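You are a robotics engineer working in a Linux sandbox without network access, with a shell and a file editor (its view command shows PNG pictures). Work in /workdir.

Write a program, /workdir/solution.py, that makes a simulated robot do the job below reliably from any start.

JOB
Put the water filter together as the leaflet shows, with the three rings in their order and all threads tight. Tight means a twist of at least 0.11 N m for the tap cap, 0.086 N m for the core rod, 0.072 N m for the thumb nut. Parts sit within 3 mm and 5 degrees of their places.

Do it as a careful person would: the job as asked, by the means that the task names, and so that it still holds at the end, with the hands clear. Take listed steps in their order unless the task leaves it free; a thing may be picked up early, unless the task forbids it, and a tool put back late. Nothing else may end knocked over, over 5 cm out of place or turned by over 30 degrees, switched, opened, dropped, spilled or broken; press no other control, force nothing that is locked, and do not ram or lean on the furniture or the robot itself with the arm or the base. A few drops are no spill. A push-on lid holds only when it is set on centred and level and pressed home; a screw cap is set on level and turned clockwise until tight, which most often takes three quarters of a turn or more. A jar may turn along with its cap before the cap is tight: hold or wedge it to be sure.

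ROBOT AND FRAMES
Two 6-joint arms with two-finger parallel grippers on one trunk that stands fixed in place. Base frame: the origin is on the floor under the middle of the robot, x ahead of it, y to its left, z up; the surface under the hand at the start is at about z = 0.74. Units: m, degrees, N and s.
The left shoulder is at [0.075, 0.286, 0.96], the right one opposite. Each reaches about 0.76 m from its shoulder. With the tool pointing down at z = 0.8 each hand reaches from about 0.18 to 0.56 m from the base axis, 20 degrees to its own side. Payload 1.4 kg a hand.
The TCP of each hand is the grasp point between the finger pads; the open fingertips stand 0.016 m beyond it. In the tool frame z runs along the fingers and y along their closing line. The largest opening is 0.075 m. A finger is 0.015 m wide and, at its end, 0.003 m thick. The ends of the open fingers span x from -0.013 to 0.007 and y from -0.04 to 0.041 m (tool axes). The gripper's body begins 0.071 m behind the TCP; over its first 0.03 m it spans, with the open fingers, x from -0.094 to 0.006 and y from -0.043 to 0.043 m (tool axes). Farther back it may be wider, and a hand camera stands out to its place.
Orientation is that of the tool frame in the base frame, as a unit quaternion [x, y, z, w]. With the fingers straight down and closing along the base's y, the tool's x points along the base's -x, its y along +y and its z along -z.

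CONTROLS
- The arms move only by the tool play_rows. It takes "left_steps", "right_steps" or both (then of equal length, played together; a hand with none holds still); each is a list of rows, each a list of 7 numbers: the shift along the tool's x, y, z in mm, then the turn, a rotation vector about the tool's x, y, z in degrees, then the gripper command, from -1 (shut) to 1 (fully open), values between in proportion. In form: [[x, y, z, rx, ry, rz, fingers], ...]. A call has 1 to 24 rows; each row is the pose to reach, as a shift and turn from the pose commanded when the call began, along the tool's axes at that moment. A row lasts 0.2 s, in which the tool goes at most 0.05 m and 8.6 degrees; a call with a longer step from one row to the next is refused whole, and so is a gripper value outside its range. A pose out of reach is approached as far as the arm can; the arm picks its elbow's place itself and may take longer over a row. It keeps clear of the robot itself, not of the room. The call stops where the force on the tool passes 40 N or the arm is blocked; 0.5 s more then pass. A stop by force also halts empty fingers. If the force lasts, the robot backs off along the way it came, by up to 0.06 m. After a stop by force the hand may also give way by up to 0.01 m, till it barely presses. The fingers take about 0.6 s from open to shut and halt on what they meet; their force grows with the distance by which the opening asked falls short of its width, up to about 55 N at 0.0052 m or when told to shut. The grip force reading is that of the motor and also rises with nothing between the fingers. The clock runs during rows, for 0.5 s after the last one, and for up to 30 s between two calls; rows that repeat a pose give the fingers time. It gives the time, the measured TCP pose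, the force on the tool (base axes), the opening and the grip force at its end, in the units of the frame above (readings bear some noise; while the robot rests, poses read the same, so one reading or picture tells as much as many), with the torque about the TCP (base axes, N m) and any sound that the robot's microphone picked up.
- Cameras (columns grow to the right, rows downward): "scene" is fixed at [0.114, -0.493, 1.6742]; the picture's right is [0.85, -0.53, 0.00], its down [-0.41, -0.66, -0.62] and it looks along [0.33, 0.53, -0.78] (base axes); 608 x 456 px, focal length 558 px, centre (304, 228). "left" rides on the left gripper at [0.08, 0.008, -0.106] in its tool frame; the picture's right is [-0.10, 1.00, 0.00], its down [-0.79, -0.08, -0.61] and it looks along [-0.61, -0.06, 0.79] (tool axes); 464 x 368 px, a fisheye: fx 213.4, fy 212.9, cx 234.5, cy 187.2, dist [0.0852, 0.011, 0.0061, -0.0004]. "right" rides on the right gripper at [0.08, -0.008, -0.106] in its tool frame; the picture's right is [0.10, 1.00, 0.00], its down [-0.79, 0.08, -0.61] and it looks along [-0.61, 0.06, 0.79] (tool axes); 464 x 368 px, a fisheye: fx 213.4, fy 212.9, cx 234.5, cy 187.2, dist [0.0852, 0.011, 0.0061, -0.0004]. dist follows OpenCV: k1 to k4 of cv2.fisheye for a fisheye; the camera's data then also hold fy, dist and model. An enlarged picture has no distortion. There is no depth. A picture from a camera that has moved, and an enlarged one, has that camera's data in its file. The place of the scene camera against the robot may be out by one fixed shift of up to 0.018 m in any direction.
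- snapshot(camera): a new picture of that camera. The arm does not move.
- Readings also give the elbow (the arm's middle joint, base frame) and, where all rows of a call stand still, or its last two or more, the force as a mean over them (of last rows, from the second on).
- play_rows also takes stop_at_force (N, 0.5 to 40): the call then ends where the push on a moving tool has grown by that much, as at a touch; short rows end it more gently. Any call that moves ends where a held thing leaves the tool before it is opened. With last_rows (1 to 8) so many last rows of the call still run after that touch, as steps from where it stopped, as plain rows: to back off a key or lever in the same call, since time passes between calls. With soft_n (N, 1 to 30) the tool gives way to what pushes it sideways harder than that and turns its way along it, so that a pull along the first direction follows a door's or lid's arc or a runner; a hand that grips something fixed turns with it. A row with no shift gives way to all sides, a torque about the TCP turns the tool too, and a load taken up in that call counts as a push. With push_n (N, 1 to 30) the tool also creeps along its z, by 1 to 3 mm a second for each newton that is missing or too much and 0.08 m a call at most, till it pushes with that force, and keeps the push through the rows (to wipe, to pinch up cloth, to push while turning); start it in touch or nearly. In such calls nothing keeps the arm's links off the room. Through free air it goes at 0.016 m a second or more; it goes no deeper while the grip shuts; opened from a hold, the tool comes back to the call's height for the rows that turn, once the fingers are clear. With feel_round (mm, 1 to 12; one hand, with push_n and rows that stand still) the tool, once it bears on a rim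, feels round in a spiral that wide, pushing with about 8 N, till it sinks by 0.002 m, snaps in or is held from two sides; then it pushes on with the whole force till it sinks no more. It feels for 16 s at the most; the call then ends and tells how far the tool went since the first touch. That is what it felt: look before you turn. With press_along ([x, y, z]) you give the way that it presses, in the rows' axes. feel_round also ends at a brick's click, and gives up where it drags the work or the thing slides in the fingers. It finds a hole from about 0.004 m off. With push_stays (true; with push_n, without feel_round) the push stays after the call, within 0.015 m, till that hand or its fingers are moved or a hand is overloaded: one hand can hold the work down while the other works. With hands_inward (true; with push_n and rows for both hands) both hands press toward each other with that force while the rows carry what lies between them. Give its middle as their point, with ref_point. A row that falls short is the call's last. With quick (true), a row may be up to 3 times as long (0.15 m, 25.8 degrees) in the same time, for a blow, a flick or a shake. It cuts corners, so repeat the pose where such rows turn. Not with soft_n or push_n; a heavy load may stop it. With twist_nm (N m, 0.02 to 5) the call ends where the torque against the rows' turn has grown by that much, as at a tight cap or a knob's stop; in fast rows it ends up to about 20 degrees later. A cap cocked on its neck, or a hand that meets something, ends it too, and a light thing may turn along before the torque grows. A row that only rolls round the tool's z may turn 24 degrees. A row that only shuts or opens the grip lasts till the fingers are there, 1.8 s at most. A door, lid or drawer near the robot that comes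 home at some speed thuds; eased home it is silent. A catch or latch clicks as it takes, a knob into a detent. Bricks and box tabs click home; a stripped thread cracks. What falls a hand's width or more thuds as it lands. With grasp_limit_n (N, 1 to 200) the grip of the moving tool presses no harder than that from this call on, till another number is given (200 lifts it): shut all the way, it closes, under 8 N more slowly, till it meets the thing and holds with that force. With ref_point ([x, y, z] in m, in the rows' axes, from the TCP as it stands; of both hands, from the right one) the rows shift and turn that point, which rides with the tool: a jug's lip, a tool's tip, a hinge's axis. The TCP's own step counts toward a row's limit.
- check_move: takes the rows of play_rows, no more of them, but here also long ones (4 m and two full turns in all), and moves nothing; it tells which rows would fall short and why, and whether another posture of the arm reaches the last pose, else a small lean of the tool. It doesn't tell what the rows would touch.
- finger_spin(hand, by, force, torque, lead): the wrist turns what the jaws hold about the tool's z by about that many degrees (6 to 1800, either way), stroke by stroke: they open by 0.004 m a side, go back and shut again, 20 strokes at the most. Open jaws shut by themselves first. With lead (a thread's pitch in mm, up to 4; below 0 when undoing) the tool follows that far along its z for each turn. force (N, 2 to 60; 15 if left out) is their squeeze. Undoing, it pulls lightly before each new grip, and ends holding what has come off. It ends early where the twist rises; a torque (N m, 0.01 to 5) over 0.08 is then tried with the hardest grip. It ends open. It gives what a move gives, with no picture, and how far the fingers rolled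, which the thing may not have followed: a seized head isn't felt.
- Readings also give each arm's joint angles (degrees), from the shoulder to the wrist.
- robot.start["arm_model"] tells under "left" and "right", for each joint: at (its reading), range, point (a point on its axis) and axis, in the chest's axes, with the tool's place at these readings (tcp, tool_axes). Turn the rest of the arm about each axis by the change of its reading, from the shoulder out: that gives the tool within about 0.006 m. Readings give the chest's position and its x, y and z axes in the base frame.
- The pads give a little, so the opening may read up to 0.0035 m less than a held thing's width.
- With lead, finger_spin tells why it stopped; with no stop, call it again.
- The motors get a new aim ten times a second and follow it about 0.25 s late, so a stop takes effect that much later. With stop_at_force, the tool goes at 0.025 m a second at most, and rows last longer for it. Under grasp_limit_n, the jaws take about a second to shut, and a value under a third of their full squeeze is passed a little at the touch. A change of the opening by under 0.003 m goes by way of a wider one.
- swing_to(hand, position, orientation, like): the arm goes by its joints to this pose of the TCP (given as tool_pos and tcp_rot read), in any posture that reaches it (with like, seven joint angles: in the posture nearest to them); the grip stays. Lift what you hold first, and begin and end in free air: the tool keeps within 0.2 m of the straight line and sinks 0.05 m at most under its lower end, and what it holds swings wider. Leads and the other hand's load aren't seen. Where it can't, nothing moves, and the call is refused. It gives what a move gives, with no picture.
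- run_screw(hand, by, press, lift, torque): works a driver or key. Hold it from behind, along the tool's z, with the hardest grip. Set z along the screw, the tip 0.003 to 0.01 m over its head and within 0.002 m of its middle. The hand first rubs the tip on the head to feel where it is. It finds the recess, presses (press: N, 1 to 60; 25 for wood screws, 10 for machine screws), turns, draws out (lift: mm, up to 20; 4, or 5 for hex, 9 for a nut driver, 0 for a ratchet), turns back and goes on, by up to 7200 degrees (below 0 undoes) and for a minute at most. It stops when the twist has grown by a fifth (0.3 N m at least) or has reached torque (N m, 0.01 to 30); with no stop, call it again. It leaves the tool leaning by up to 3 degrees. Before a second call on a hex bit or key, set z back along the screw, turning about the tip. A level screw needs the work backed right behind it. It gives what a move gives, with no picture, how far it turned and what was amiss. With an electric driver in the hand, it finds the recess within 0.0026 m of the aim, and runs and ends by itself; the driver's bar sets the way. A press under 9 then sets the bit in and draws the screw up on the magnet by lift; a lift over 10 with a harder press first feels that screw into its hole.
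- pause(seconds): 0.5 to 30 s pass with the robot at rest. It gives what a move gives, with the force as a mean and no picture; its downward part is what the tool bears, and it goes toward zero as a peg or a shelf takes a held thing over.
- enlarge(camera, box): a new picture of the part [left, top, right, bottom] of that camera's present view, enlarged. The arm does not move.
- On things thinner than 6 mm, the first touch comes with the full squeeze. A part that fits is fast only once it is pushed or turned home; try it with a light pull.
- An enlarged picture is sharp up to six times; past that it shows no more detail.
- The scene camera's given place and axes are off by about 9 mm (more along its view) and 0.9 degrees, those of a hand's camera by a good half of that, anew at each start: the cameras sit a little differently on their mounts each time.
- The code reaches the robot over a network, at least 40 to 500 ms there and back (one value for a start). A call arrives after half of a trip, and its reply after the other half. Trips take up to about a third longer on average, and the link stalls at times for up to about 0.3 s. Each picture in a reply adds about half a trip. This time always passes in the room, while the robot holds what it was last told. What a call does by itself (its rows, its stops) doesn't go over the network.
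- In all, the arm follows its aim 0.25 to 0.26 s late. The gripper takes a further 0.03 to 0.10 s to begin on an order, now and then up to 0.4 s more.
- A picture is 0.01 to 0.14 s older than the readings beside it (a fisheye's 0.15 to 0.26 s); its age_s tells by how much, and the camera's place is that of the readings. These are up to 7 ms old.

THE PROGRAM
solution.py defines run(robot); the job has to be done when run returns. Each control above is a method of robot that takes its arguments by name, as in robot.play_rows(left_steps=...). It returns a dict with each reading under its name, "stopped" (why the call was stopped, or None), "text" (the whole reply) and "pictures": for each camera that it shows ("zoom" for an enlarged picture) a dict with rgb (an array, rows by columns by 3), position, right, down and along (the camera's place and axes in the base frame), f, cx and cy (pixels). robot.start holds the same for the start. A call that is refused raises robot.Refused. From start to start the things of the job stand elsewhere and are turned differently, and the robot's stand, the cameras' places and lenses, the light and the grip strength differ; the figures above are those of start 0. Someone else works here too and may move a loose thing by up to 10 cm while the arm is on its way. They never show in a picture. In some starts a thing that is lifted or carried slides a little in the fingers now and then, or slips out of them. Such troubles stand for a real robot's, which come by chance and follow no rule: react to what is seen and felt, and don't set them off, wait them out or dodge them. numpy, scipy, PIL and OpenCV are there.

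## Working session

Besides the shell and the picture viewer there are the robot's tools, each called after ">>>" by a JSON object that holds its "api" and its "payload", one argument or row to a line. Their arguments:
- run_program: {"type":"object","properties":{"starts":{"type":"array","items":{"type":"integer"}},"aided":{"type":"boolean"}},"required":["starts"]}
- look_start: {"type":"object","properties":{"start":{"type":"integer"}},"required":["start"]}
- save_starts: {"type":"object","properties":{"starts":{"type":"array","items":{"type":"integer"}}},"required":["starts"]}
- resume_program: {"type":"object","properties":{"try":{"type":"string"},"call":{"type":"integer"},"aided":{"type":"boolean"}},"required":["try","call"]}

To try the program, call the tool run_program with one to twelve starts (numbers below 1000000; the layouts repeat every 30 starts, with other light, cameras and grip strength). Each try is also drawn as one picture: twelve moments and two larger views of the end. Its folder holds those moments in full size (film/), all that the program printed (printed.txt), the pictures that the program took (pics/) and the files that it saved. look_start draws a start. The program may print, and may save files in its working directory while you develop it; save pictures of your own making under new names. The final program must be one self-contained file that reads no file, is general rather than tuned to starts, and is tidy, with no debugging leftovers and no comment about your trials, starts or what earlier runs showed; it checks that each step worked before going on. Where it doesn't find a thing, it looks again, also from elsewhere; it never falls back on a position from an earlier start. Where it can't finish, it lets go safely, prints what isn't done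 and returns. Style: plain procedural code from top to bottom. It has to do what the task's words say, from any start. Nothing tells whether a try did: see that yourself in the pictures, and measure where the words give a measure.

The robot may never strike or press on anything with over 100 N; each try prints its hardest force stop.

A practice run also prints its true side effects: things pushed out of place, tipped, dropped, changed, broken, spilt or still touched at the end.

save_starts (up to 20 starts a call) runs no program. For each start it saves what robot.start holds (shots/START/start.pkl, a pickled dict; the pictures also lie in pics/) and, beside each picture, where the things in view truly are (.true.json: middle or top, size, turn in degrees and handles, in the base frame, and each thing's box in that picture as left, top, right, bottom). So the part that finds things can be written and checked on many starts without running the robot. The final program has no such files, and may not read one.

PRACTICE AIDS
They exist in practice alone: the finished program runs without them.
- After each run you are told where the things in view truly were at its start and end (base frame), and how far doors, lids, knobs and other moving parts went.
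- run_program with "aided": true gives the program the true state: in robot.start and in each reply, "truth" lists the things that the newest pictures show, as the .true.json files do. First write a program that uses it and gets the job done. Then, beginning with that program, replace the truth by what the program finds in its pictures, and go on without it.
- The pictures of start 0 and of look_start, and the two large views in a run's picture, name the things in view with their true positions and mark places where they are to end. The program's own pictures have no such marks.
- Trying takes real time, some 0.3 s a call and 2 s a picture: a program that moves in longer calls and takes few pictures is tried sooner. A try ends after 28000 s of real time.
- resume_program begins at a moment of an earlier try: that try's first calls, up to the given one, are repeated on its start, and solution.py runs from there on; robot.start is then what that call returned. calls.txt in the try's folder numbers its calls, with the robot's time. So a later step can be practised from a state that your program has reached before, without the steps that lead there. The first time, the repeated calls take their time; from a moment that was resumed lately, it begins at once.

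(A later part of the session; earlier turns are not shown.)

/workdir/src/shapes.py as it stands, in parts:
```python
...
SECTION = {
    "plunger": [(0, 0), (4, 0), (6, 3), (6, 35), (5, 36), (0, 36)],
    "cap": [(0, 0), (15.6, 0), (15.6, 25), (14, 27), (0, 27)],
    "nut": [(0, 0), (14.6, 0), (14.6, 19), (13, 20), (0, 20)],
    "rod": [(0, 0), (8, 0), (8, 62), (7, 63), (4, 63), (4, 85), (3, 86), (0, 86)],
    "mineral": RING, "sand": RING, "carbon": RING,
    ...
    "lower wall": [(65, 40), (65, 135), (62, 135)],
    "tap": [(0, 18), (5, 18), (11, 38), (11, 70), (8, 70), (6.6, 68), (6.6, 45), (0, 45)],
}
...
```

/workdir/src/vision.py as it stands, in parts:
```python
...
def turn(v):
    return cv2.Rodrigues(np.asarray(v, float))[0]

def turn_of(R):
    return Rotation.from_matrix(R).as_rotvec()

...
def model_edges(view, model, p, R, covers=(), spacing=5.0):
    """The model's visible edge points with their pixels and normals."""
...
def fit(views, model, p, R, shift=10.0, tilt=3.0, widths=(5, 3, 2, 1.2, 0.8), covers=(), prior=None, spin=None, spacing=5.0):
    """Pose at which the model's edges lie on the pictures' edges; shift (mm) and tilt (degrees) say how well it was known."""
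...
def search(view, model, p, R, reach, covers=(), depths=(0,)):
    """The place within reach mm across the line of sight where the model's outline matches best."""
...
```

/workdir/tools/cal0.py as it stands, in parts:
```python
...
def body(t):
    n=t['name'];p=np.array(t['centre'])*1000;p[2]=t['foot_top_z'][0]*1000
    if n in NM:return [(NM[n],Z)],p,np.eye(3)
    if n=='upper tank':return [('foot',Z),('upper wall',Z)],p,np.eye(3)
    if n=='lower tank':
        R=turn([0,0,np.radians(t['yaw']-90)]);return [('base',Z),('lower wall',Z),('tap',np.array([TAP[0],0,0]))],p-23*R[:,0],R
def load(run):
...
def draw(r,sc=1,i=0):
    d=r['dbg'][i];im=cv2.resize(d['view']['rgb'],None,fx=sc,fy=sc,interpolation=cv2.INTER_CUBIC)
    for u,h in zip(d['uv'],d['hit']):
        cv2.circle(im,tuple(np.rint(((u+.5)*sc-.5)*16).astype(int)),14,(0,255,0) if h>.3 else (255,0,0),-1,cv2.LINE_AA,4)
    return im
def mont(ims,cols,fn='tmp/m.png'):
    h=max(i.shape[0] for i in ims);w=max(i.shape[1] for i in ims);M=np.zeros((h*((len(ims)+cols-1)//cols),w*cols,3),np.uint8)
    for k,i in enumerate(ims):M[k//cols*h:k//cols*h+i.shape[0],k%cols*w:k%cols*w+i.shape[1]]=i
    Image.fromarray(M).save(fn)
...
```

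View /workdir/tmp/m.png

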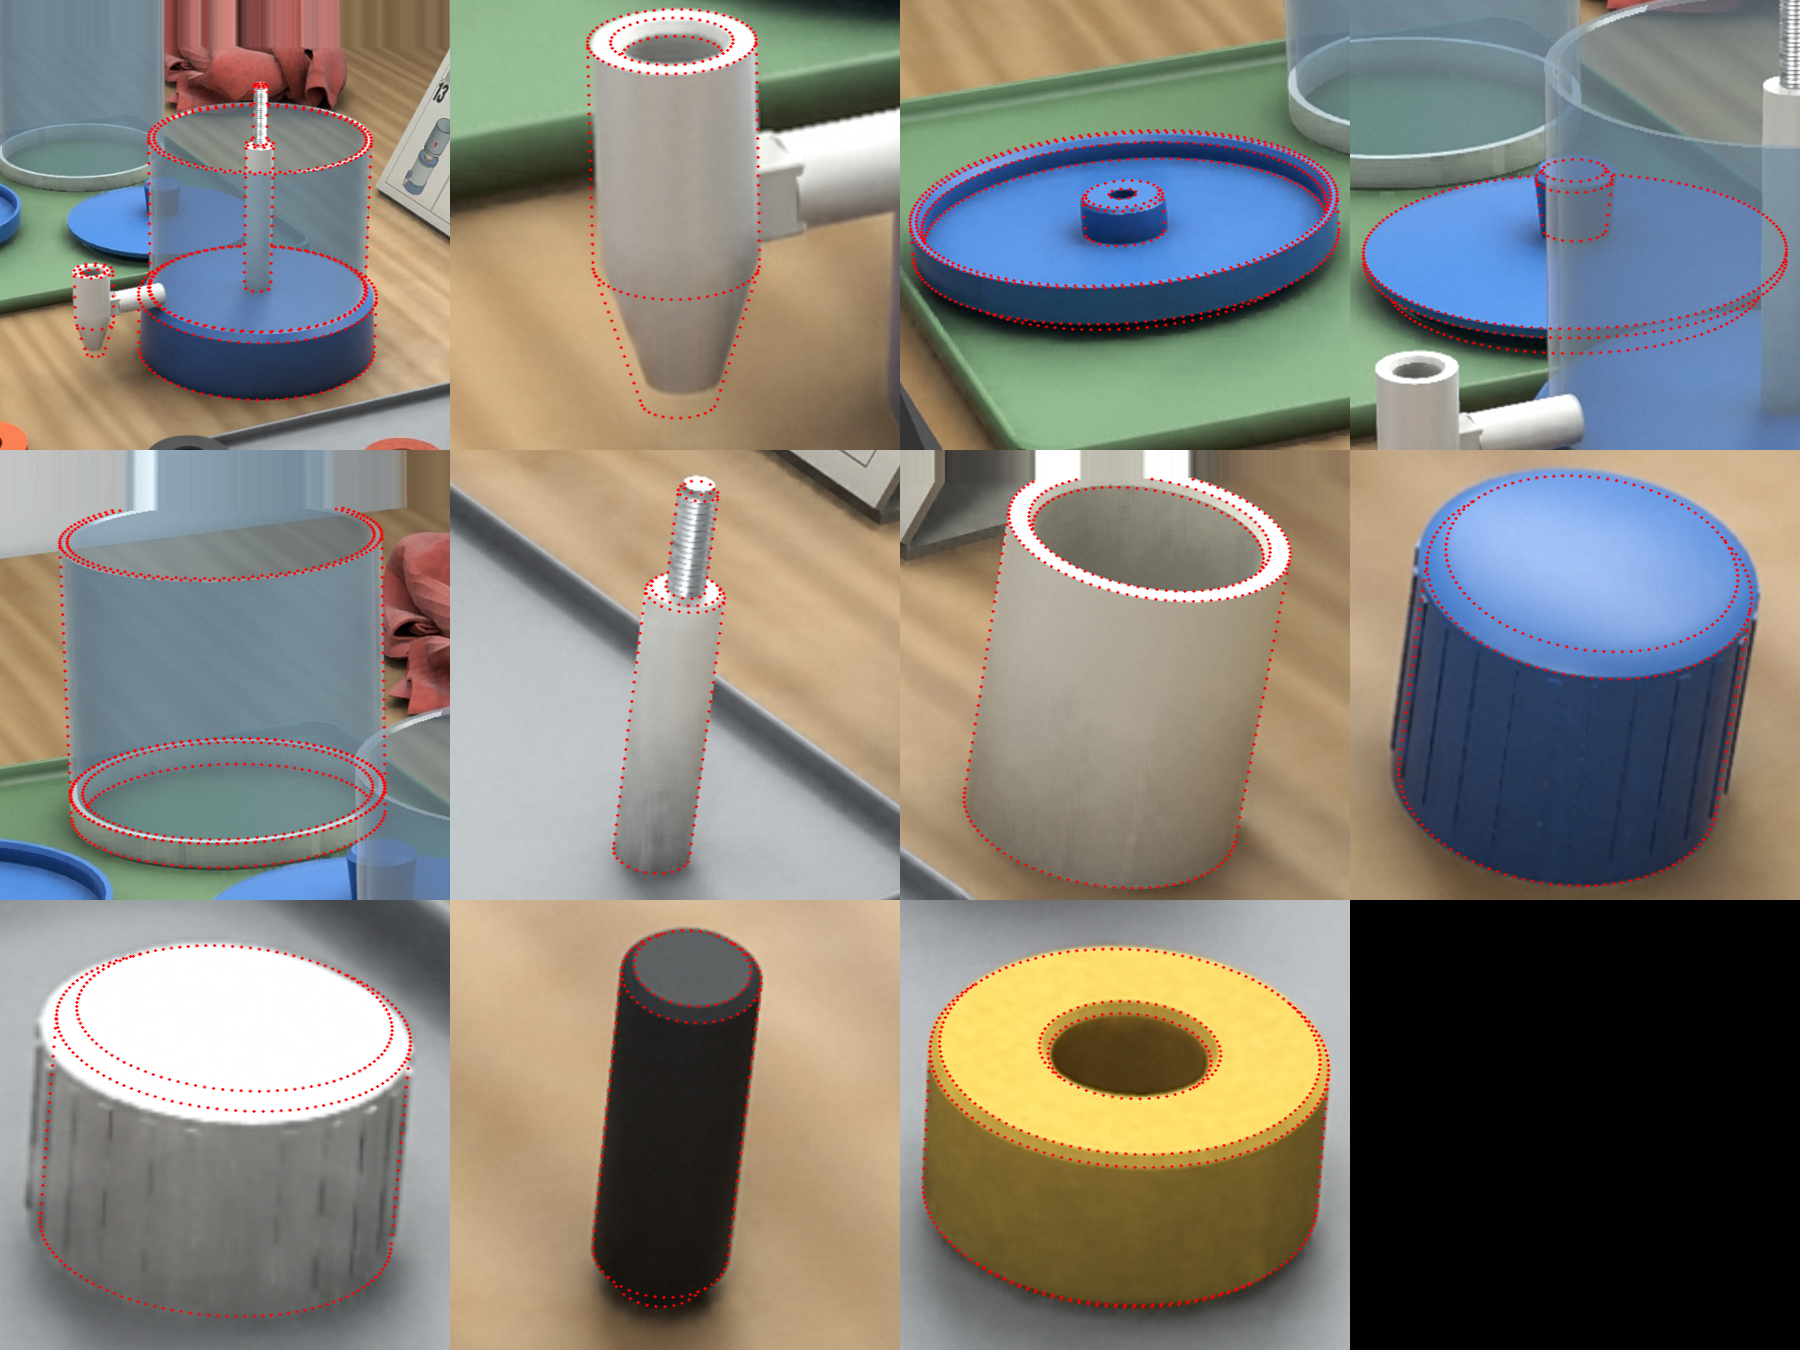

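```bash
cd /workdir && python3 - <<'EOF'
s=open('src/shapes.py').read()
s=s.replace('[(0, 0), (15.6, 0), (15.6, 25), (14, 27), (0, 27)]','[(0, 0), (16, 0), (16, 25.5), (0, 27)]').replace('[(0, 0), (14.6, 0), (14.6, 19), (13, 20), (0, 20)]','[(0, 0), (15, 0), (15, 18.5), (0, 20)]').replace('(0, 18), (5, 18), (11, 38)','(0, 21), (4.6, 21), (10.3, 38)')
open('src/shapes.py','w').write(s)
EOF
cat > tools/cal1.py <<'EOF'
from cal0 import *
obs={}
for run in ['004_start0','004_start5','004_start7','004_start11','005_start11','005_start7']:
    V,T=load('runs/'+run)
    for v in V:
        if v['tag']=='survey' or v['dist'] is not None:continue
        n=v['tag'] if v['tag'] in T else 'lower tank'
        m,p,R=body(T[n])
        if v['tag'] in('tap','stud'):obs[n][-1]['v'].append(v);continue
        q=search(v,m,p,R,30,depths=(-8,0,8));r=fit([v],m,q,R,shift=5,tilt=2)
        obs.setdefault(n if 'ring' not in n else 'ring',[]).append(dict(v=[v],m=m,p=r['p'],R=r['R'],p0=p,R0=R,s=r['score']))
FIX={'plunger':[(2,0),(1,1),(4,1),(3,0)],'cap':[(2,0),(1,0),(1,1)],'nut':[(2,0),(1,0),(1,1)],'rod':[(1,0),(1,1),(6,1)],'gasket':[(2,0),(2,1),(1,1)],'plate':[(2,0),(2,1),(1,1)],'sleeve':[(2,0),(2,1),(1,1)],'deck':[(4,0),(10,1)],'lid':[(4,0),(7,1)],'foot':[(1,1),(2,0)],'upper wall':[(1,1)],'base':[(1,0),(1,1),(8,1)],'sand':[(3,0),(4,1),(1,1)]}
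for n,O in obs.items():
    print(n,np.array([o['s'] for o in O]))
    O=[o for o in O if o['s']>.22]
    m=O[0]['m'];names=[a for a,b in m];off=np.cumsum([0]+[2*len(SECTION[a]) for a in names]);N=off[-1]+1
    for it,wd in enumerate([4,3,3,2,2,1.5,1.2,1,1,.8]):
        H=np.eye(N)*2;b=np.zeros(N);cnt=np.zeros(N)
        for k,a in enumerate(names):
            for i,c in FIX.get(a,[]):H[off[k]+2*i+c,off[k]+2*i+c]=1e9
        for o in O:
            r=fit(o['v'],m,o['p'],o['R'],shift=15,tilt=2,widths=(wd,),prior=(o['p0'],o['R0']),spacing=3);o['p'],o['R'],o['s']=r['p'],r['R'],r['score']
            A=[];J=[];w=[];res=[]
            for d in r['dbg']:
                G=np.zeros((len(d['w']),N));g=d['grad']@r['R']
                for j,(mm,i,t,a) in enumerate(d['ID']):
                    k=off[int(mm)]+2*int(i);e=np.array([g[j,0]*np.cos(a)+g[j,1]*np.sin(a),g[j,2]])
                    G[j,k:k+2]=e*(1-t)
                    if t>0:G[j,k+2:k+4]=e*t
                    if mm==2:G[j,-1]=g[j,0]
                    cnt[k]+=1;cnt[k+1]+=d['hit'][j]
                A.append(G);J.append(d['J']);w.append(d['w']);res.append(d['res'])
            A=np.vstack(A);J=np.vstack(J);w=np.concatenate(w);res=np.concatenate(res)
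            C=A.T@(J*w[:,None]);H+=A.T@(A*w[:,None])-C@r['cov']@C.T;b+=A.T@(w*res)
        d=np.linalg.solve(H,b)
        for k,a in enumerate(names):
            s=SECTION[a];cl=s[0]==s[-1]
            s[:]=[(float(x+d[off[k]+2*i]),float(z+d[off[k]+2*i+1])) for i,(x,z) in enumerate(s)]
            if cl:s[-1]=s[0]
        if n=='lower tank':m[2][1][0]+=d[-1]
    print('   ',np.array([o['s'] for o in O]))
    for k,a in enumerate(names):print('  ',a,' '.join(f'({x:.2f},{z:.2f})[{cnt[off[k]+2*i+1]/max(1,cnt[off[k]+2*i]):.1f}]' for i,(x,z) in enumerate(SECTION[a])),m[k][1])
    for o in O[:4]:print('      ',o['v'][0]['file'][5:],o['p']-o['p0'],np.degrees(turn_of(o['R']@o['R0'].T)))
EOF
time python3 tools/cal1.py
```

```text
end plate [0.86 0.85 0.81 0.83]
    [0.87 0.88 0.84 0.86]
   plate (5.07,0.04)[0.6] (27.96,-0.00)[0.7] (28.00,9.00)[1.0] (5.51,9.12)[0.9] (5.07,0.04)[0.0] [0. 0. 0.]
       004_start0/pics/009_zoom.png [ -2.61 -11.52  -3.19] [-1.25  1.62 -0.  ]
       004_start5/pics/010_zoom.png [14.51  3.06  3.72] [ 0.96 -2.54  0.  ]
       004_start7/pics/009_zoom.png [17.91  4.35  7.96] [ 0.4  -2.83  0.  ]
       004_start11/pics/009_zoom.png [-4.1  21.92 -0.69] [ 2.77  2.55 -0.  ]
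filter deck [0.69 0.73 0.52 0.63 0.62 0.52 0.61]
    [0.79 0.82 0.69 0.75 0.66 0.67 0.73]
   deck (4.37,-0.23)[1.0] (59.25,1.83)[0.0] (60.00,6.00)[0.0] (69.29,6.01)[0.5] (69.50,18.18)[0.9] (67.10,18.05)[0.8] (66.74,14.34)[0.5] (65.91,9.25)[0.7] (14.00,10.08)[0.8] (12.81,21.91)[0.6] (12.94,22.00)[0.9] (4.38,22.15)[0.9] (3.59,1.67)[0.9] (4.37,-0.23)[0.0] [0. 0. 0.]
       004_start0/pics/012_zoom.png [-17.48 -12.3   -1.59] [-0.6   3.19  0.  ]
       004_start5/pics/013_zoom.png [ 12.24 -11.58   4.37] [-0.77 -1.86 -0.  ]
       004_start7/pics/012_zoom.png [15.99 -9.    7.71] [-0.8  -2.44 -0.  ]
       004_start11/pics/012_zoom.png [-17.41   5.61  -0.76] [-0.16  3.94  0.  ]
filter lid [0.69 0.71 0.62 0.66 0.39 0.25 0.62]
    [0.94 0.95 0.9  0.92 0.63 0.31 0.94]
   lid (0.00,0.00)[0.0] (59.63,-0.26)[0.3] (60.00,8.00)[0.0] (67.00,9.95)[0.9] (67.00,9.95)[0.9] (10.98,14.77)[0.7] (13.00,34.96)[0.8] (10.97,37.00)[0.9] (0.00,37.00)[0.0] [0. 0. 0.]
       004_start0/pics/015_zoom.png [-9.6  -4.72 -3.55] [-0.72  3.15 -0.  ]
       004_start5/pics/017_zoom.png [14.91 -6.55  3.27] [-0.42 -2.84 -0.  ]
       004_start7/pics/016_zoom.png [17.07 -4.21 11.72] [-0.62 -2.95  0.  ]
       004_start11/pics/016_zoom.png [-11.54   5.1   -2.58] [0.42 3.85 0.  ]
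upper tank [0.48 0.4  0.51 0.46 0.45 0.45 0.35]
    [0.79 0.83 0.79 0.73 0.72 0.67 0.86]
   foot (62.64,-0.71)[0.4] (64.51,0.00)[0.6] (65.00,11.83)[0.9] (61.84,11.79)[0.9] (62.64,-0.71)[0.0] [0. 0. 0.]
   upper wall (64.99,11.83)[0.8] (64.91,118.00)[0.8] (62.63,117.97)[0.7] [0. 0. 0.]
       004_start0/pics/019_zoom.png [-10.87  -6.88  -1.56] [-1.4   2.55  0.  ]
       004_start5/pics/020_zoom.png [14.12  2.55  3.88] [ 0.8 -2.8 -0. ]
       004_start7/pics/019_zoom.png [16.74  6.09 10.64] [ 0.47 -2.85  0.  ]
       004_start11/pics/019_zoom.png [-14.95   2.71   0.53] [-0.99  3.48 -0.08]
core rod [0.48 0.49 0.56 0.43 0.6  0.62]
    [0.57 0.62 0.54 0.56 0.63 0.6 ]
   rod (0.00,0.00)[0.0] (8.00,0.00)[0.6] (7.76,62.45)[0.4] (7.43,62.39)[0.6] (4.20,62.98)[0.5] (3.09,85.92)[0.8] (3.07,86.00)[0.8] (0.00,86.00)[0.0] [0. 0. 0.]
       004_start0/pics/023_zoom.png [ 5.08  4.02 -7.04] [ 0.47  0.98 -0.  ]
       004_start5/pics/025_zoom.png [12.12 -1.88  5.84] [-0.2  -1.62  0.  ]
       004_start7/pics/024_zoom.png [25.26  0.36  3.04] [ 0.01 -1.82 -0.  ]
       004_start11/pics/024_zoom.png [-14.02  -7.56  -8.75] [-2.03  4.57 -0.  ]
ceramic sleeve [0.64 0.52 0.66 0.76 0.71 0.69]
    [0.79 0.72 0.81 0.85 0.84 0.81]
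   sleeve (23.86,-0.04)[0.0] (27.91,-0.00)[0.7] (28.00,65.00)[0.9] (23.66,65.14)[0.7] (22.82,63.40)[0.9] (22.84,1.53)[0.7] (23.86,-0.04)[0.0] [0. 0. 0.]
       004_start0/pics/026_zoom.png [-3.68  9.9   1.16] [ 0.45  0.94 -0.  ]
       004_start5/pics/029_zoom.png [-2.44 23.88  8.42] [ 2.75 -0.67 -0.  ]
       004_start7/pics/027_zoom.png [13.15 26.16  4.94] [ 2.41 -1.76 -0.  ]
       004_start11/pics/027_zoom.png [-16.32  -5.11 -13.75] [-2.01  4.77 -0.  ]
tap cap [0.81 0.79 0.77 0.7  0.68 0.73]
    [0.81 0.81 0.74 0.69 0.8  0.82]
   cap (0.00,0.00)[0.0] (16.00,0.00)[0.7] (16.00,24.48)[0.8] (0.00,27.00)[0.0] [0. 0. 0.]
       004_start0/pics/030_zoom.png [-5.42 -3.1   0.01] [ 0.92  0.99 -0.  ]
       004_start5/pics/032_zoom.png [12.87  3.16  5.47] [ 0.3  -1.96  0.  ]
       004_start7/pics/031_zoom.png [19.84 12.16  6.49] [ 0.59 -1.7  -0.  ]
       004_start11/pics/030_zoom.png [-21.4   -0.66  -5.99] [-1.4   0.76  0.  ]
thumb nut [0.78 0.81 0.73 0.75 0.61 0.81]
    [0.81 0.82 0.75 0.79 0.68 0.85]
   nut (0.00,0.00)[0.0] (15.00,0.00)[0.6] (15.00,17.73)[0.9] (0.00,20.00)[0.0] [0. 0. 0.]
       004_start0/pics/033_zoom.png [-9.06  3.54  3.96] [0.19 1.25 0.  ]
       004_start5/pics/036_zoom.png [  9.19 -13.66   7.72] [-1.59 -1.51 -0.  ]
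       004_start7/pics/034_zoom.png [21.6  -2.    1.75] [-0.31 -2.24  0.  ]
       004_start11/pics/034_zoom.png [-11.16 -11.76  -6.3 ] [-3.05  3.62 -0.  ]
tap plunger [0.75 0.74 0.76 0.72 0.79 0.78]
    [0.74 0.79 0.79 0.75 0.69 0.69]
   plunger (0.00,0.00)[0.0] (4.84,-0.00)[0.6] (6.00,1.14)[0.9] (6.00,34.34)[0.7] (5.23,36.00)[0.6] (0.00,36.00)[0.0] [0. 0. 0.]
       004_start0/pics/037_zoom.png [ 1.77 -4.54  3.24] [0.96 0.68 0.  ]
       004_start5/pics/039_zoom.png [ 6.66 17.2   5.36] [ 2.03 -1.91 -0.  ]
       004_start7/pics/037_zoom.png [20.14 13.32  2.08] [ 1.12 -2.63  0.  ]
       004_start11/pics/037_zoom.png [-20.96   6.48  -6.21] [-0.09  4.9   0.  ]
gasket [0.88 0.87 0.86 0.8 ]
    [0.93 0.94 0.91 0.87]
   gasket (14.85,-0.52)[0.7] (27.95,-0.00)[0.8] (28.00,9.00)[1.0] (14.61,9.03)[1.0] (14.85,-0.52)[0.0] [0. 0. 0.]
       004_start0/pics/040_zoom.png [ 1.53 -4.84  0.86] [0.53 0.96 0.  ]
       004_start5/pics/043_zoom.png [13.21 -1.8   4.83] [-0.27 -2.12 -0.  ]
       004_start7/pics/041_zoom.png [21.84  1.91  1.66] [ 0.13 -2.08 -0.  ]
       004_start11/pics/041_zoom.png [  5.61 -25.43  -2.56] [-3.9   1.05  0.  ]
ring [0.55 0.53 0.55 0.53 0.53 0.53 0.52 0.55 0.61 0.55 0.5  0.57 0.67 0.62]
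    [0.79 0.61 0.77 0.73 0.69 0.71 0.68 0.64 0.81 0.79 0.73 0.81 0.76 0.74]
   sand (10.00,0.00)[0.0] (21.25,-0.00)[0.0] (21.97,0.47)[0.7] (22.00,18.41)[0.8] (21.10,20.00)[0.6] (9.62,19.87)[0.7] (8.65,18.48)[0.9] (8.72,0.54)[0.6] (10.00,0.00)[0.0] [0. 0. 0.]
       004_start0/pics/043_zoom.png [ 0.1  -4.26  0.22] [ 0.67  0.86 -0.01]
       004_start0/pics/046_zoom.png [ 2.88  1.19 -3.31] [0.56 1.45 0.  ]
       004_start0/pics/050_zoom.png [-10.39  -0.42  -1.41] [0.3  1.37 0.  ]
       004_start5/pics/046_zoom.png [13.14 -8.6   5.27] [-0.63 -1.83 -0.  ]
lower tank [0.45 0.48 0.3  0.39 0.5  0.47 0.49 0.45]
    [0.19 0.25 0.26 0.27 0.45 0.26 0.45 0.29]
   base (0.00,0.00)[0.0] (72.00,0.00)[0.5] (70.20,35.19)[0.3] (66.13,39.23)[0.3] (7.96,38.86)[0.6] (8.21,129.56)[0.3] (3.88,130.64)[0.6] (3.91,165.33)[0.3] (2.93,167.00)[0.4] (0.00,167.00)[0.0] [0. 0. 0.]
   lower wall (66.11,39.29)[0.3] (64.93,134.75)[0.3] (62.78,134.84)[0.3] [0. 0. 0.]
   tap (0.00,21.00)[0.0] (4.90,20.56)[0.5] (10.56,38.13)[0.3] (10.59,69.15)[0.4] (7.38,69.13)[0.4] (6.56,67.53)[0.3] (6.13,44.87)[0.2] (0.00,45.00)[0.0] [107.87   0.     0.  ]
       004_start0/pics/053_zoom.png [-3.16  6.2  -2.04] [ 0.71  1.76 -1.78]
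       004_start5/pics/057_zoom.png [ 7.88 17.77  6.73] [ 1.79 -1.91  1.77]
       004_start7/pics/054_zoom.png [12.78 16.55 15.56] [ 0.79 -0.64  0.8 ]
       004_start11/pics/054_zoom.png [ -5.82 -27.62  -7.38] [-4.49  2.59 -0.08]
real	0m14.189s
user	0m17.518s
sys	0m0.579s
```

```bash
cd /workdir && cat > src/shapes.py <<'EOF'
# Half sections of the parts as (radius, height) in mm; all of them are round.
RING = [(8.7, 0.5), (22, 0.5), (22, 18.5), (21, 20), (9.6, 20), (8.7, 18.5), (8.7, 0.5)]
SECTION = {
    "plunger": [(0, 0), (4.5, 0), (6, 2.5), (6, 34.5), (5.1, 36), (0, 36)],
    "cap": [(0, 0), (16, 0), (16, 24.7), (0, 27)],
    "nut": [(0, 0), (15, 0), (15, 17.8), (0, 20)],
    "rod": [(0, 0), (8, 0), (8, 62), (4, 63), (4, 84.4), (3, 86), (0, 86)],
    "mineral": RING, "sand": RING, "carbon": RING,
    "gasket": [(14.6, 0), (28, 0), (28, 9), (14.6, 9), (14.6, 0)],
    "plate": [(5.4, 0), (28, 0), (28, 9), (5.4, 9), (5.4, 0)],
    "sleeve": [(22.8, 1.5), (28, 0), (28, 65), (23.7, 65), (22.8, 63.5), (22.8, 1.5)],
    "deck": [(4.5, 0), (60, 0), (61, 6), (69.5, 6), (69.5, 18), (67.1, 18), (66, 10), (14, 10), (14, 20.4),
             (13, 22), (4.5, 22), (4.5, 0)],
    "lid": [(0, 0), (60, 0), (61, 6), (67, 6), (67, 10), (11, 15), (13, 35), (11, 37), (0, 37)],
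    "foot": [(62, 0), (64.5, 0), (65, 12), (62, 12), (62, 0)],
    "upper wall": [(65, 12), (65, 118), (62.6, 118)],
    "base": [(0, 0), (72, 0), (70, 36), (66, 40), (8, 40), (8, 131), (4, 131), (4, 165.4), (3, 167), (0, 167)],
    "lower wall": [(65, 40), (65, 135), (62.6, 135)],
    "tap": [(0, 21), (5, 21), (10.5, 38), (10.5, 69.5), (7.5, 69.5), (6.5, 68), (6.5, 45), (0, 45)],
}
CLEAR = ("upper wall", "lower wall")
EOF
cat > tmp/a.py <<'EOF'
import sys;sys.path.insert(0,'tools')
from cal0 import *
ims=[]
for run in ['004_start0','004_start5','004_start11','005_start11']:
    V,T=load('runs/'+run)
    vs=[v for v in V if v['tag'] in('lower tank','stud','tap') and v['cam']=='right']
    m,p,R=body(T['lower tank'])
    q=search(vs[0],m,p,R,30,depths=(-8,0,8));r=fit(vs[:1],m,q,R,shift=10,tilt=4,widths=(8,6,5,4,3,2,1.2,.8))
    print(r['score'],r['p']-p,np.degrees(turn_of(r['R']@R.T)))
    for v in vs:
        print('   ',v['p']-vs[0]['p'],np.degrees(turn_of(v['R']@vs[0]['R'].T)),v['f'],v['c'])
        X,uv,n,_=model_edges(v,m,r['p'],r['R'],spacing=7)
        ims.append(draw({'dbg':[dict(view=v,uv=uv,hit=np.zeros(len(uv)))]}))
mont(ims[:8]+ims[12:],4)
EOF
python3 tmp/a.py
```

```text
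0.5541952429833285 [-2.14  5.87  0.42] [ 0.73  1.19 -1.89]
    [0. 0. 0.] [0. 0. 0.] [324.3 324.3] [212.  430.1]
    [ 0.   0.  -0.1] [-0.    0.01  0.  ] [1066.7 1066.7] [195.1 661.4]
    [ 0.   0.  -0.1] [-0.    0.01  0.  ] [847.1 847.1] [-259.6 1085.6]
    [ 0.   0.  -0.1] [-0.01  0.01  0.01] [213.4 212.9] [234.  186.7]
0.5749612255585114 [ 7.86 17.73  7.21] [ 1.76 -1.86  2.04]
    [0. 0. 0.] [0. 0. 0.] [314.5 314.5] [217.1 411.9]
    [0. 0. 0.] [ 0.01 -0.    0.01] [1077.7 1077.7] [200.9 586. ]
    [0. 0. 0.] [ 0.01 -0.01  0.01] [1367.2 1367.2] [591.  684.7]
    [0. 0. 0.] [ 0.01 -0.01  0.01] [213.4 212.9] [234.  186.7]
0.6093556943690493 [ -6.61 -27.74  -8.81] [-4.91  2.76 -0.15]
    [0. 0. 0.] [0. 0. 0.] [331.3 331.3] [216.6 433.1]
    [0.9 0.9 2.4] [ 0.54 -0.61  0.06] [1100.3 1100.3] [205.5 667.6]
    [0.3 0.6 1.3] [ 0.33 -0.33  0.09] [869.9 869.9] [-224.3 1107.9]
    [-0.3  0.2 -0.6] [-0.02  0.01  0.14] [213.4 212.9] [234.  186.7]
0.5486542073928076 [ -2.52 -17.6  -29.95] [-5.32  1.84  2.73]
    [0. 0. 0.] [0. 0. 0.] [422.3 422.3] [ 65.6 409.4]
    [-0.2  0.2 -0.5] [-0.06  0.08  0.03] [1444.9 1444.9] [-187.6  373.8]
    [-0.2  0.1 -0.5] [-0.06  0.09  0.04] [701.9 701.9] [-371.6  682.7]
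    [-0.2  0.1 -0.5] [-0.06  0.09  0.05] [213.4 212.9] [234.  186.7]
```

View /workdir/tmp/m.png

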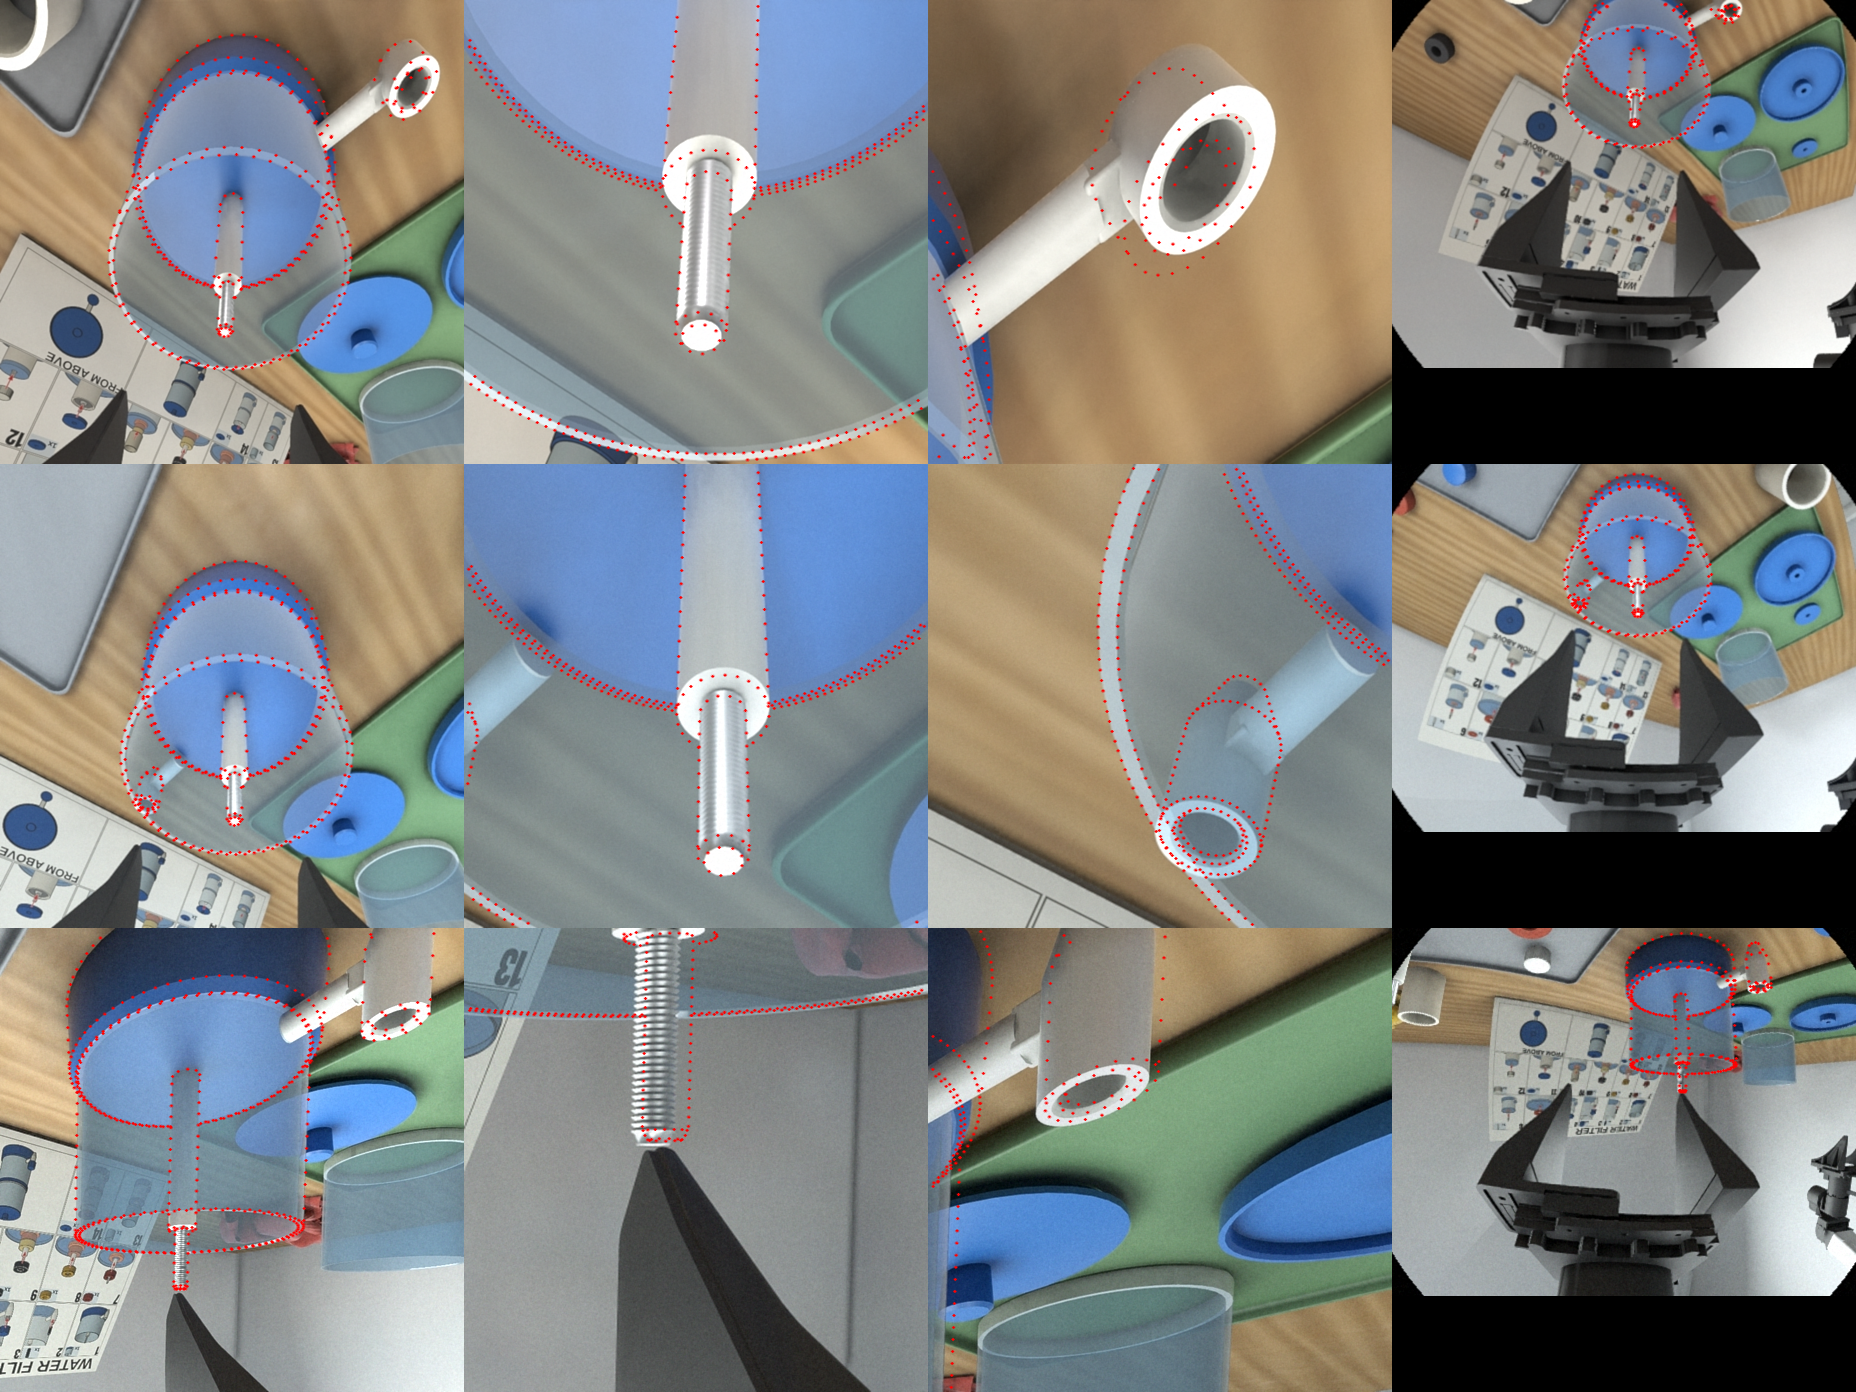

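```bash
cd /workdir && cat > tools/bundle.py <<'EOF'
from cal0 import *
def bundle(O,FIX,widths=(4,3,3,2,2,1.5,1.2,1,1,.8),tilt=5):
    m=O[0]['m'];names=[a for a,b in m];off=np.cumsum([0]+[2*len(SECTION[a]) for a in names]);N=off[-1]+1
    for it,wd in enumerate(widths):
        H=np.eye(N)*1;b=np.zeros(N);cnt=np.zeros(N)
        for k,a in enumerate(names):
            for i,c in FIX.get(a,[]):H[off[k]+2*i+c,off[k]+2*i+c]=1e9
        for o in O:
            r=fit(o['v'],m,o['p'],o['R'],shift=15,tilt=tilt,widths=(wd,),prior=(o['p0'],o['R0']),spacing=3);o['p'],o['R'],o['s'],o['r']=r['p'],r['R'],r['score'],r
            A=[];J=[];w=[];res=[]
            for d in r['dbg']:
                G=np.zeros((len(d['w']),N));g=d['grad']@r['R']
                for j,(mm,i,t,a) in enumerate(d['ID']):
                    k=off[int(mm)]+2*int(i);e=np.array([g[j,0]*np.cos(a)+g[j,1]*np.sin(a),g[j,2]])
                    G[j,k:k+2]=e*(1-t)
                    if t>0:G[j,k+2:k+4]=e*t
                    if mm==2:G[j,-1]=g[j,0]
                    cnt[k]+=1;cnt[k+1]+=d['hit'][j]
                A.append(G);J.append(d['J']);w.append(d['w']);res.append(d['res'])
            A=np.vstack(A);J=np.vstack(J);w=np.concatenate(w);res=np.concatenate(res)
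            C=A.T@(J*w[:,None]);H+=A.T@(A*w[:,None])-C@r['cov']@C.T;b+=A.T@(w*res)
        d=np.linalg.solve(H,b)
        for k,a in enumerate(names):
            s=SECTION[a];cl=s[0]==s[-1]
            s[:]=[(float(x+d[off[k]+2*i]),float(z+d[off[k]+2*i+1])) for i,(x,z) in enumerate(s)]
            if cl:s[-1]=s[0]
        if len(m)==3:m[2][1][0]+=d[-1]
    print('   ',np.array([o['s'] for o in O]))
    for k,a in enumerate(names):print('  ',a,' '.join(f'({x:.2f},{z:.2f})[{cnt[off[k]+2*i+1]/max(1,cnt[off[k]+2*i]):.1f}]' for i,(x,z) in enumerate(SECTION[a])),m[k][1])
EOF
sed -i 's/(8, 131), (4, 131)/(8, 129), (4, 129)/; s/(10.5, 69.5), (7.5, 69.5), (6.5, 68)/(10.5, 71), (7.5, 71), (6.5, 69.5)/; s/(0, 21), (5, 21), (10.5, 38)/(0, 22), (5, 22), (10.5, 40)/' src/shapes.py
cat > tmp/a.py <<'EOF'
import sys;sys.path.insert(0,'tools')
from bundle import *
O=[]
for run in ['004_start0','004_start5','004_start7','004_start11','005_start11','005_start7']:
    V,T=load('runs/'+run)
    for v in [v for v in V if v['tag'] in('lower tank',) and v['dist'] is None]:
        m,p,R=body(T['lower tank'])
        best=None
        for a in ([0,0,0],[3,0,0],[-3,0,0],[0,3,0],[0,-3,0],[-5,3,0]):
            R1=turn(np.radians(a))@R
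            q=search(v,m,p,R1,40,depths=(-16,-8,0,8,16));r=fit([v],m,q,R1,shift=10,tilt=4,widths=(8,6,5,4,3,2,1.2,.8))
            if best is None or r['score']>best['score']:best=r
        r=best
        O.append(dict(v=[v],m=m,p=r['p'],R=r['R'],p0=r['p'],R0=R,s=r['score'],more=[u for u in V if u['cam']==v['cam'] and u['tag'] in('stud','tap')]))
print([round(o['s'],2) for o in O])
bundle(O,{'base':[(1,1),(8,1)],'lower wall':[(1,0)]},widths=(3,3,3,2,2,2,1.5,1.5,1.2,1,1,.8))
ims=[]
for o in O:
    for v in o['more']:
        r=fit([v],O[0]['m'],o['p'],o['R'],shift=2,tilt=.05,widths=(8,5,3,2,1))
        print(v['file'],v['tag'],(r['p']-o['p'])@v['R'],round(r['score'],2))
EOF
python3 tmp/a.py
```

```text
[np.float64(0.57), np.float64(0.6), np.float64(0.6), np.float64(0.62), np.float64(0.51), np.float64(0.51), np.float64(0.62), np.float64(0.52)]
    [0.63 0.63 0.69 0.69 0.7  0.68 0.73 0.67]
   base (0.00,0.00)[0.0] (72.06,0.00)[0.8] (69.97,34.88)[0.7] (65.94,38.90)[0.6] (7.89,38.75)[0.7] (8.15,129.29)[0.9] (1.30,127.92)[0.6] (1.66,165.92)[0.5] (3.01,167.00)[0.7] (0.00,167.00)[0.0] [0. 0. 0.]
   lower wall (65.74,38.82)[0.6] (65.00,135.33)[0.9] (62.56,135.30)[0.6] [0. 0. 0.]
   tap (0.00,22.00)[0.0] (4.83,21.77)[0.8] (10.46,39.15)[0.6] (10.60,70.20)[0.9] (6.27,69.04)[0.7] (6.46,68.67)[0.9] (4.20,44.05)[0.0] (0.00,45.00)[0.0] [108.22   0.     0.  ]
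runs/004_start0/pics/054_zoom.png stud [-0.04  0.44 -2.84] 0.64
runs/004_start0/pics/055_zoom.png tap [ 0.16 -0.02 -2.92] 0.5
runs/004_start5/pics/058_zoom.png stud [-0.    0.11 -0.3 ] 0.46
runs/004_start5/pics/059_zoom.png tap [-0.27 -0.42  0.62] 0.54
runs/004_start7/pics/055_zoom.png stud [ 0.35 -0.1  -0.09] 0.51
runs/004_start7/pics/056_zoom.png tap [ 0.43 -1.01  0.37] 0.56
runs/004_start11/pics/055_zoom.png stud [0.03 2.7  0.3 ] 0.16
runs/004_start11/pics/056_zoom.png tap [-1.21  1.03  1.32] 0.27
runs/005_start11/pics/004_zoom.png stud [ 0.03 -0.13  0.56] 0.7
runs/005_start11/pics/006_zoom.png tap [ 0.14 -0.13 -0.2 ] 0.65
runs/005_start11/pics/018_zoom.png stud [-0.76  0.04 -0.63] 0.53
runs/005_start11/pics/019_zoom.png tap [-2.37  1.43 -0.07] 0.49
runs/005_start7/pics/004_zoom.png stud [ 0.06 -0.16 -0.45] 0.64
runs/005_start7/pics/005_zoom.png tap [ 0.04 -0.09  0.23] 0.79
runs/005_start7/pics/018_zoom.png stud [ 2.03 -1.41  1.96] 0.55
runs/005_start7/pics/019_zoom.png tap [ 0.08 -0.4  -0.92] 0.73
```

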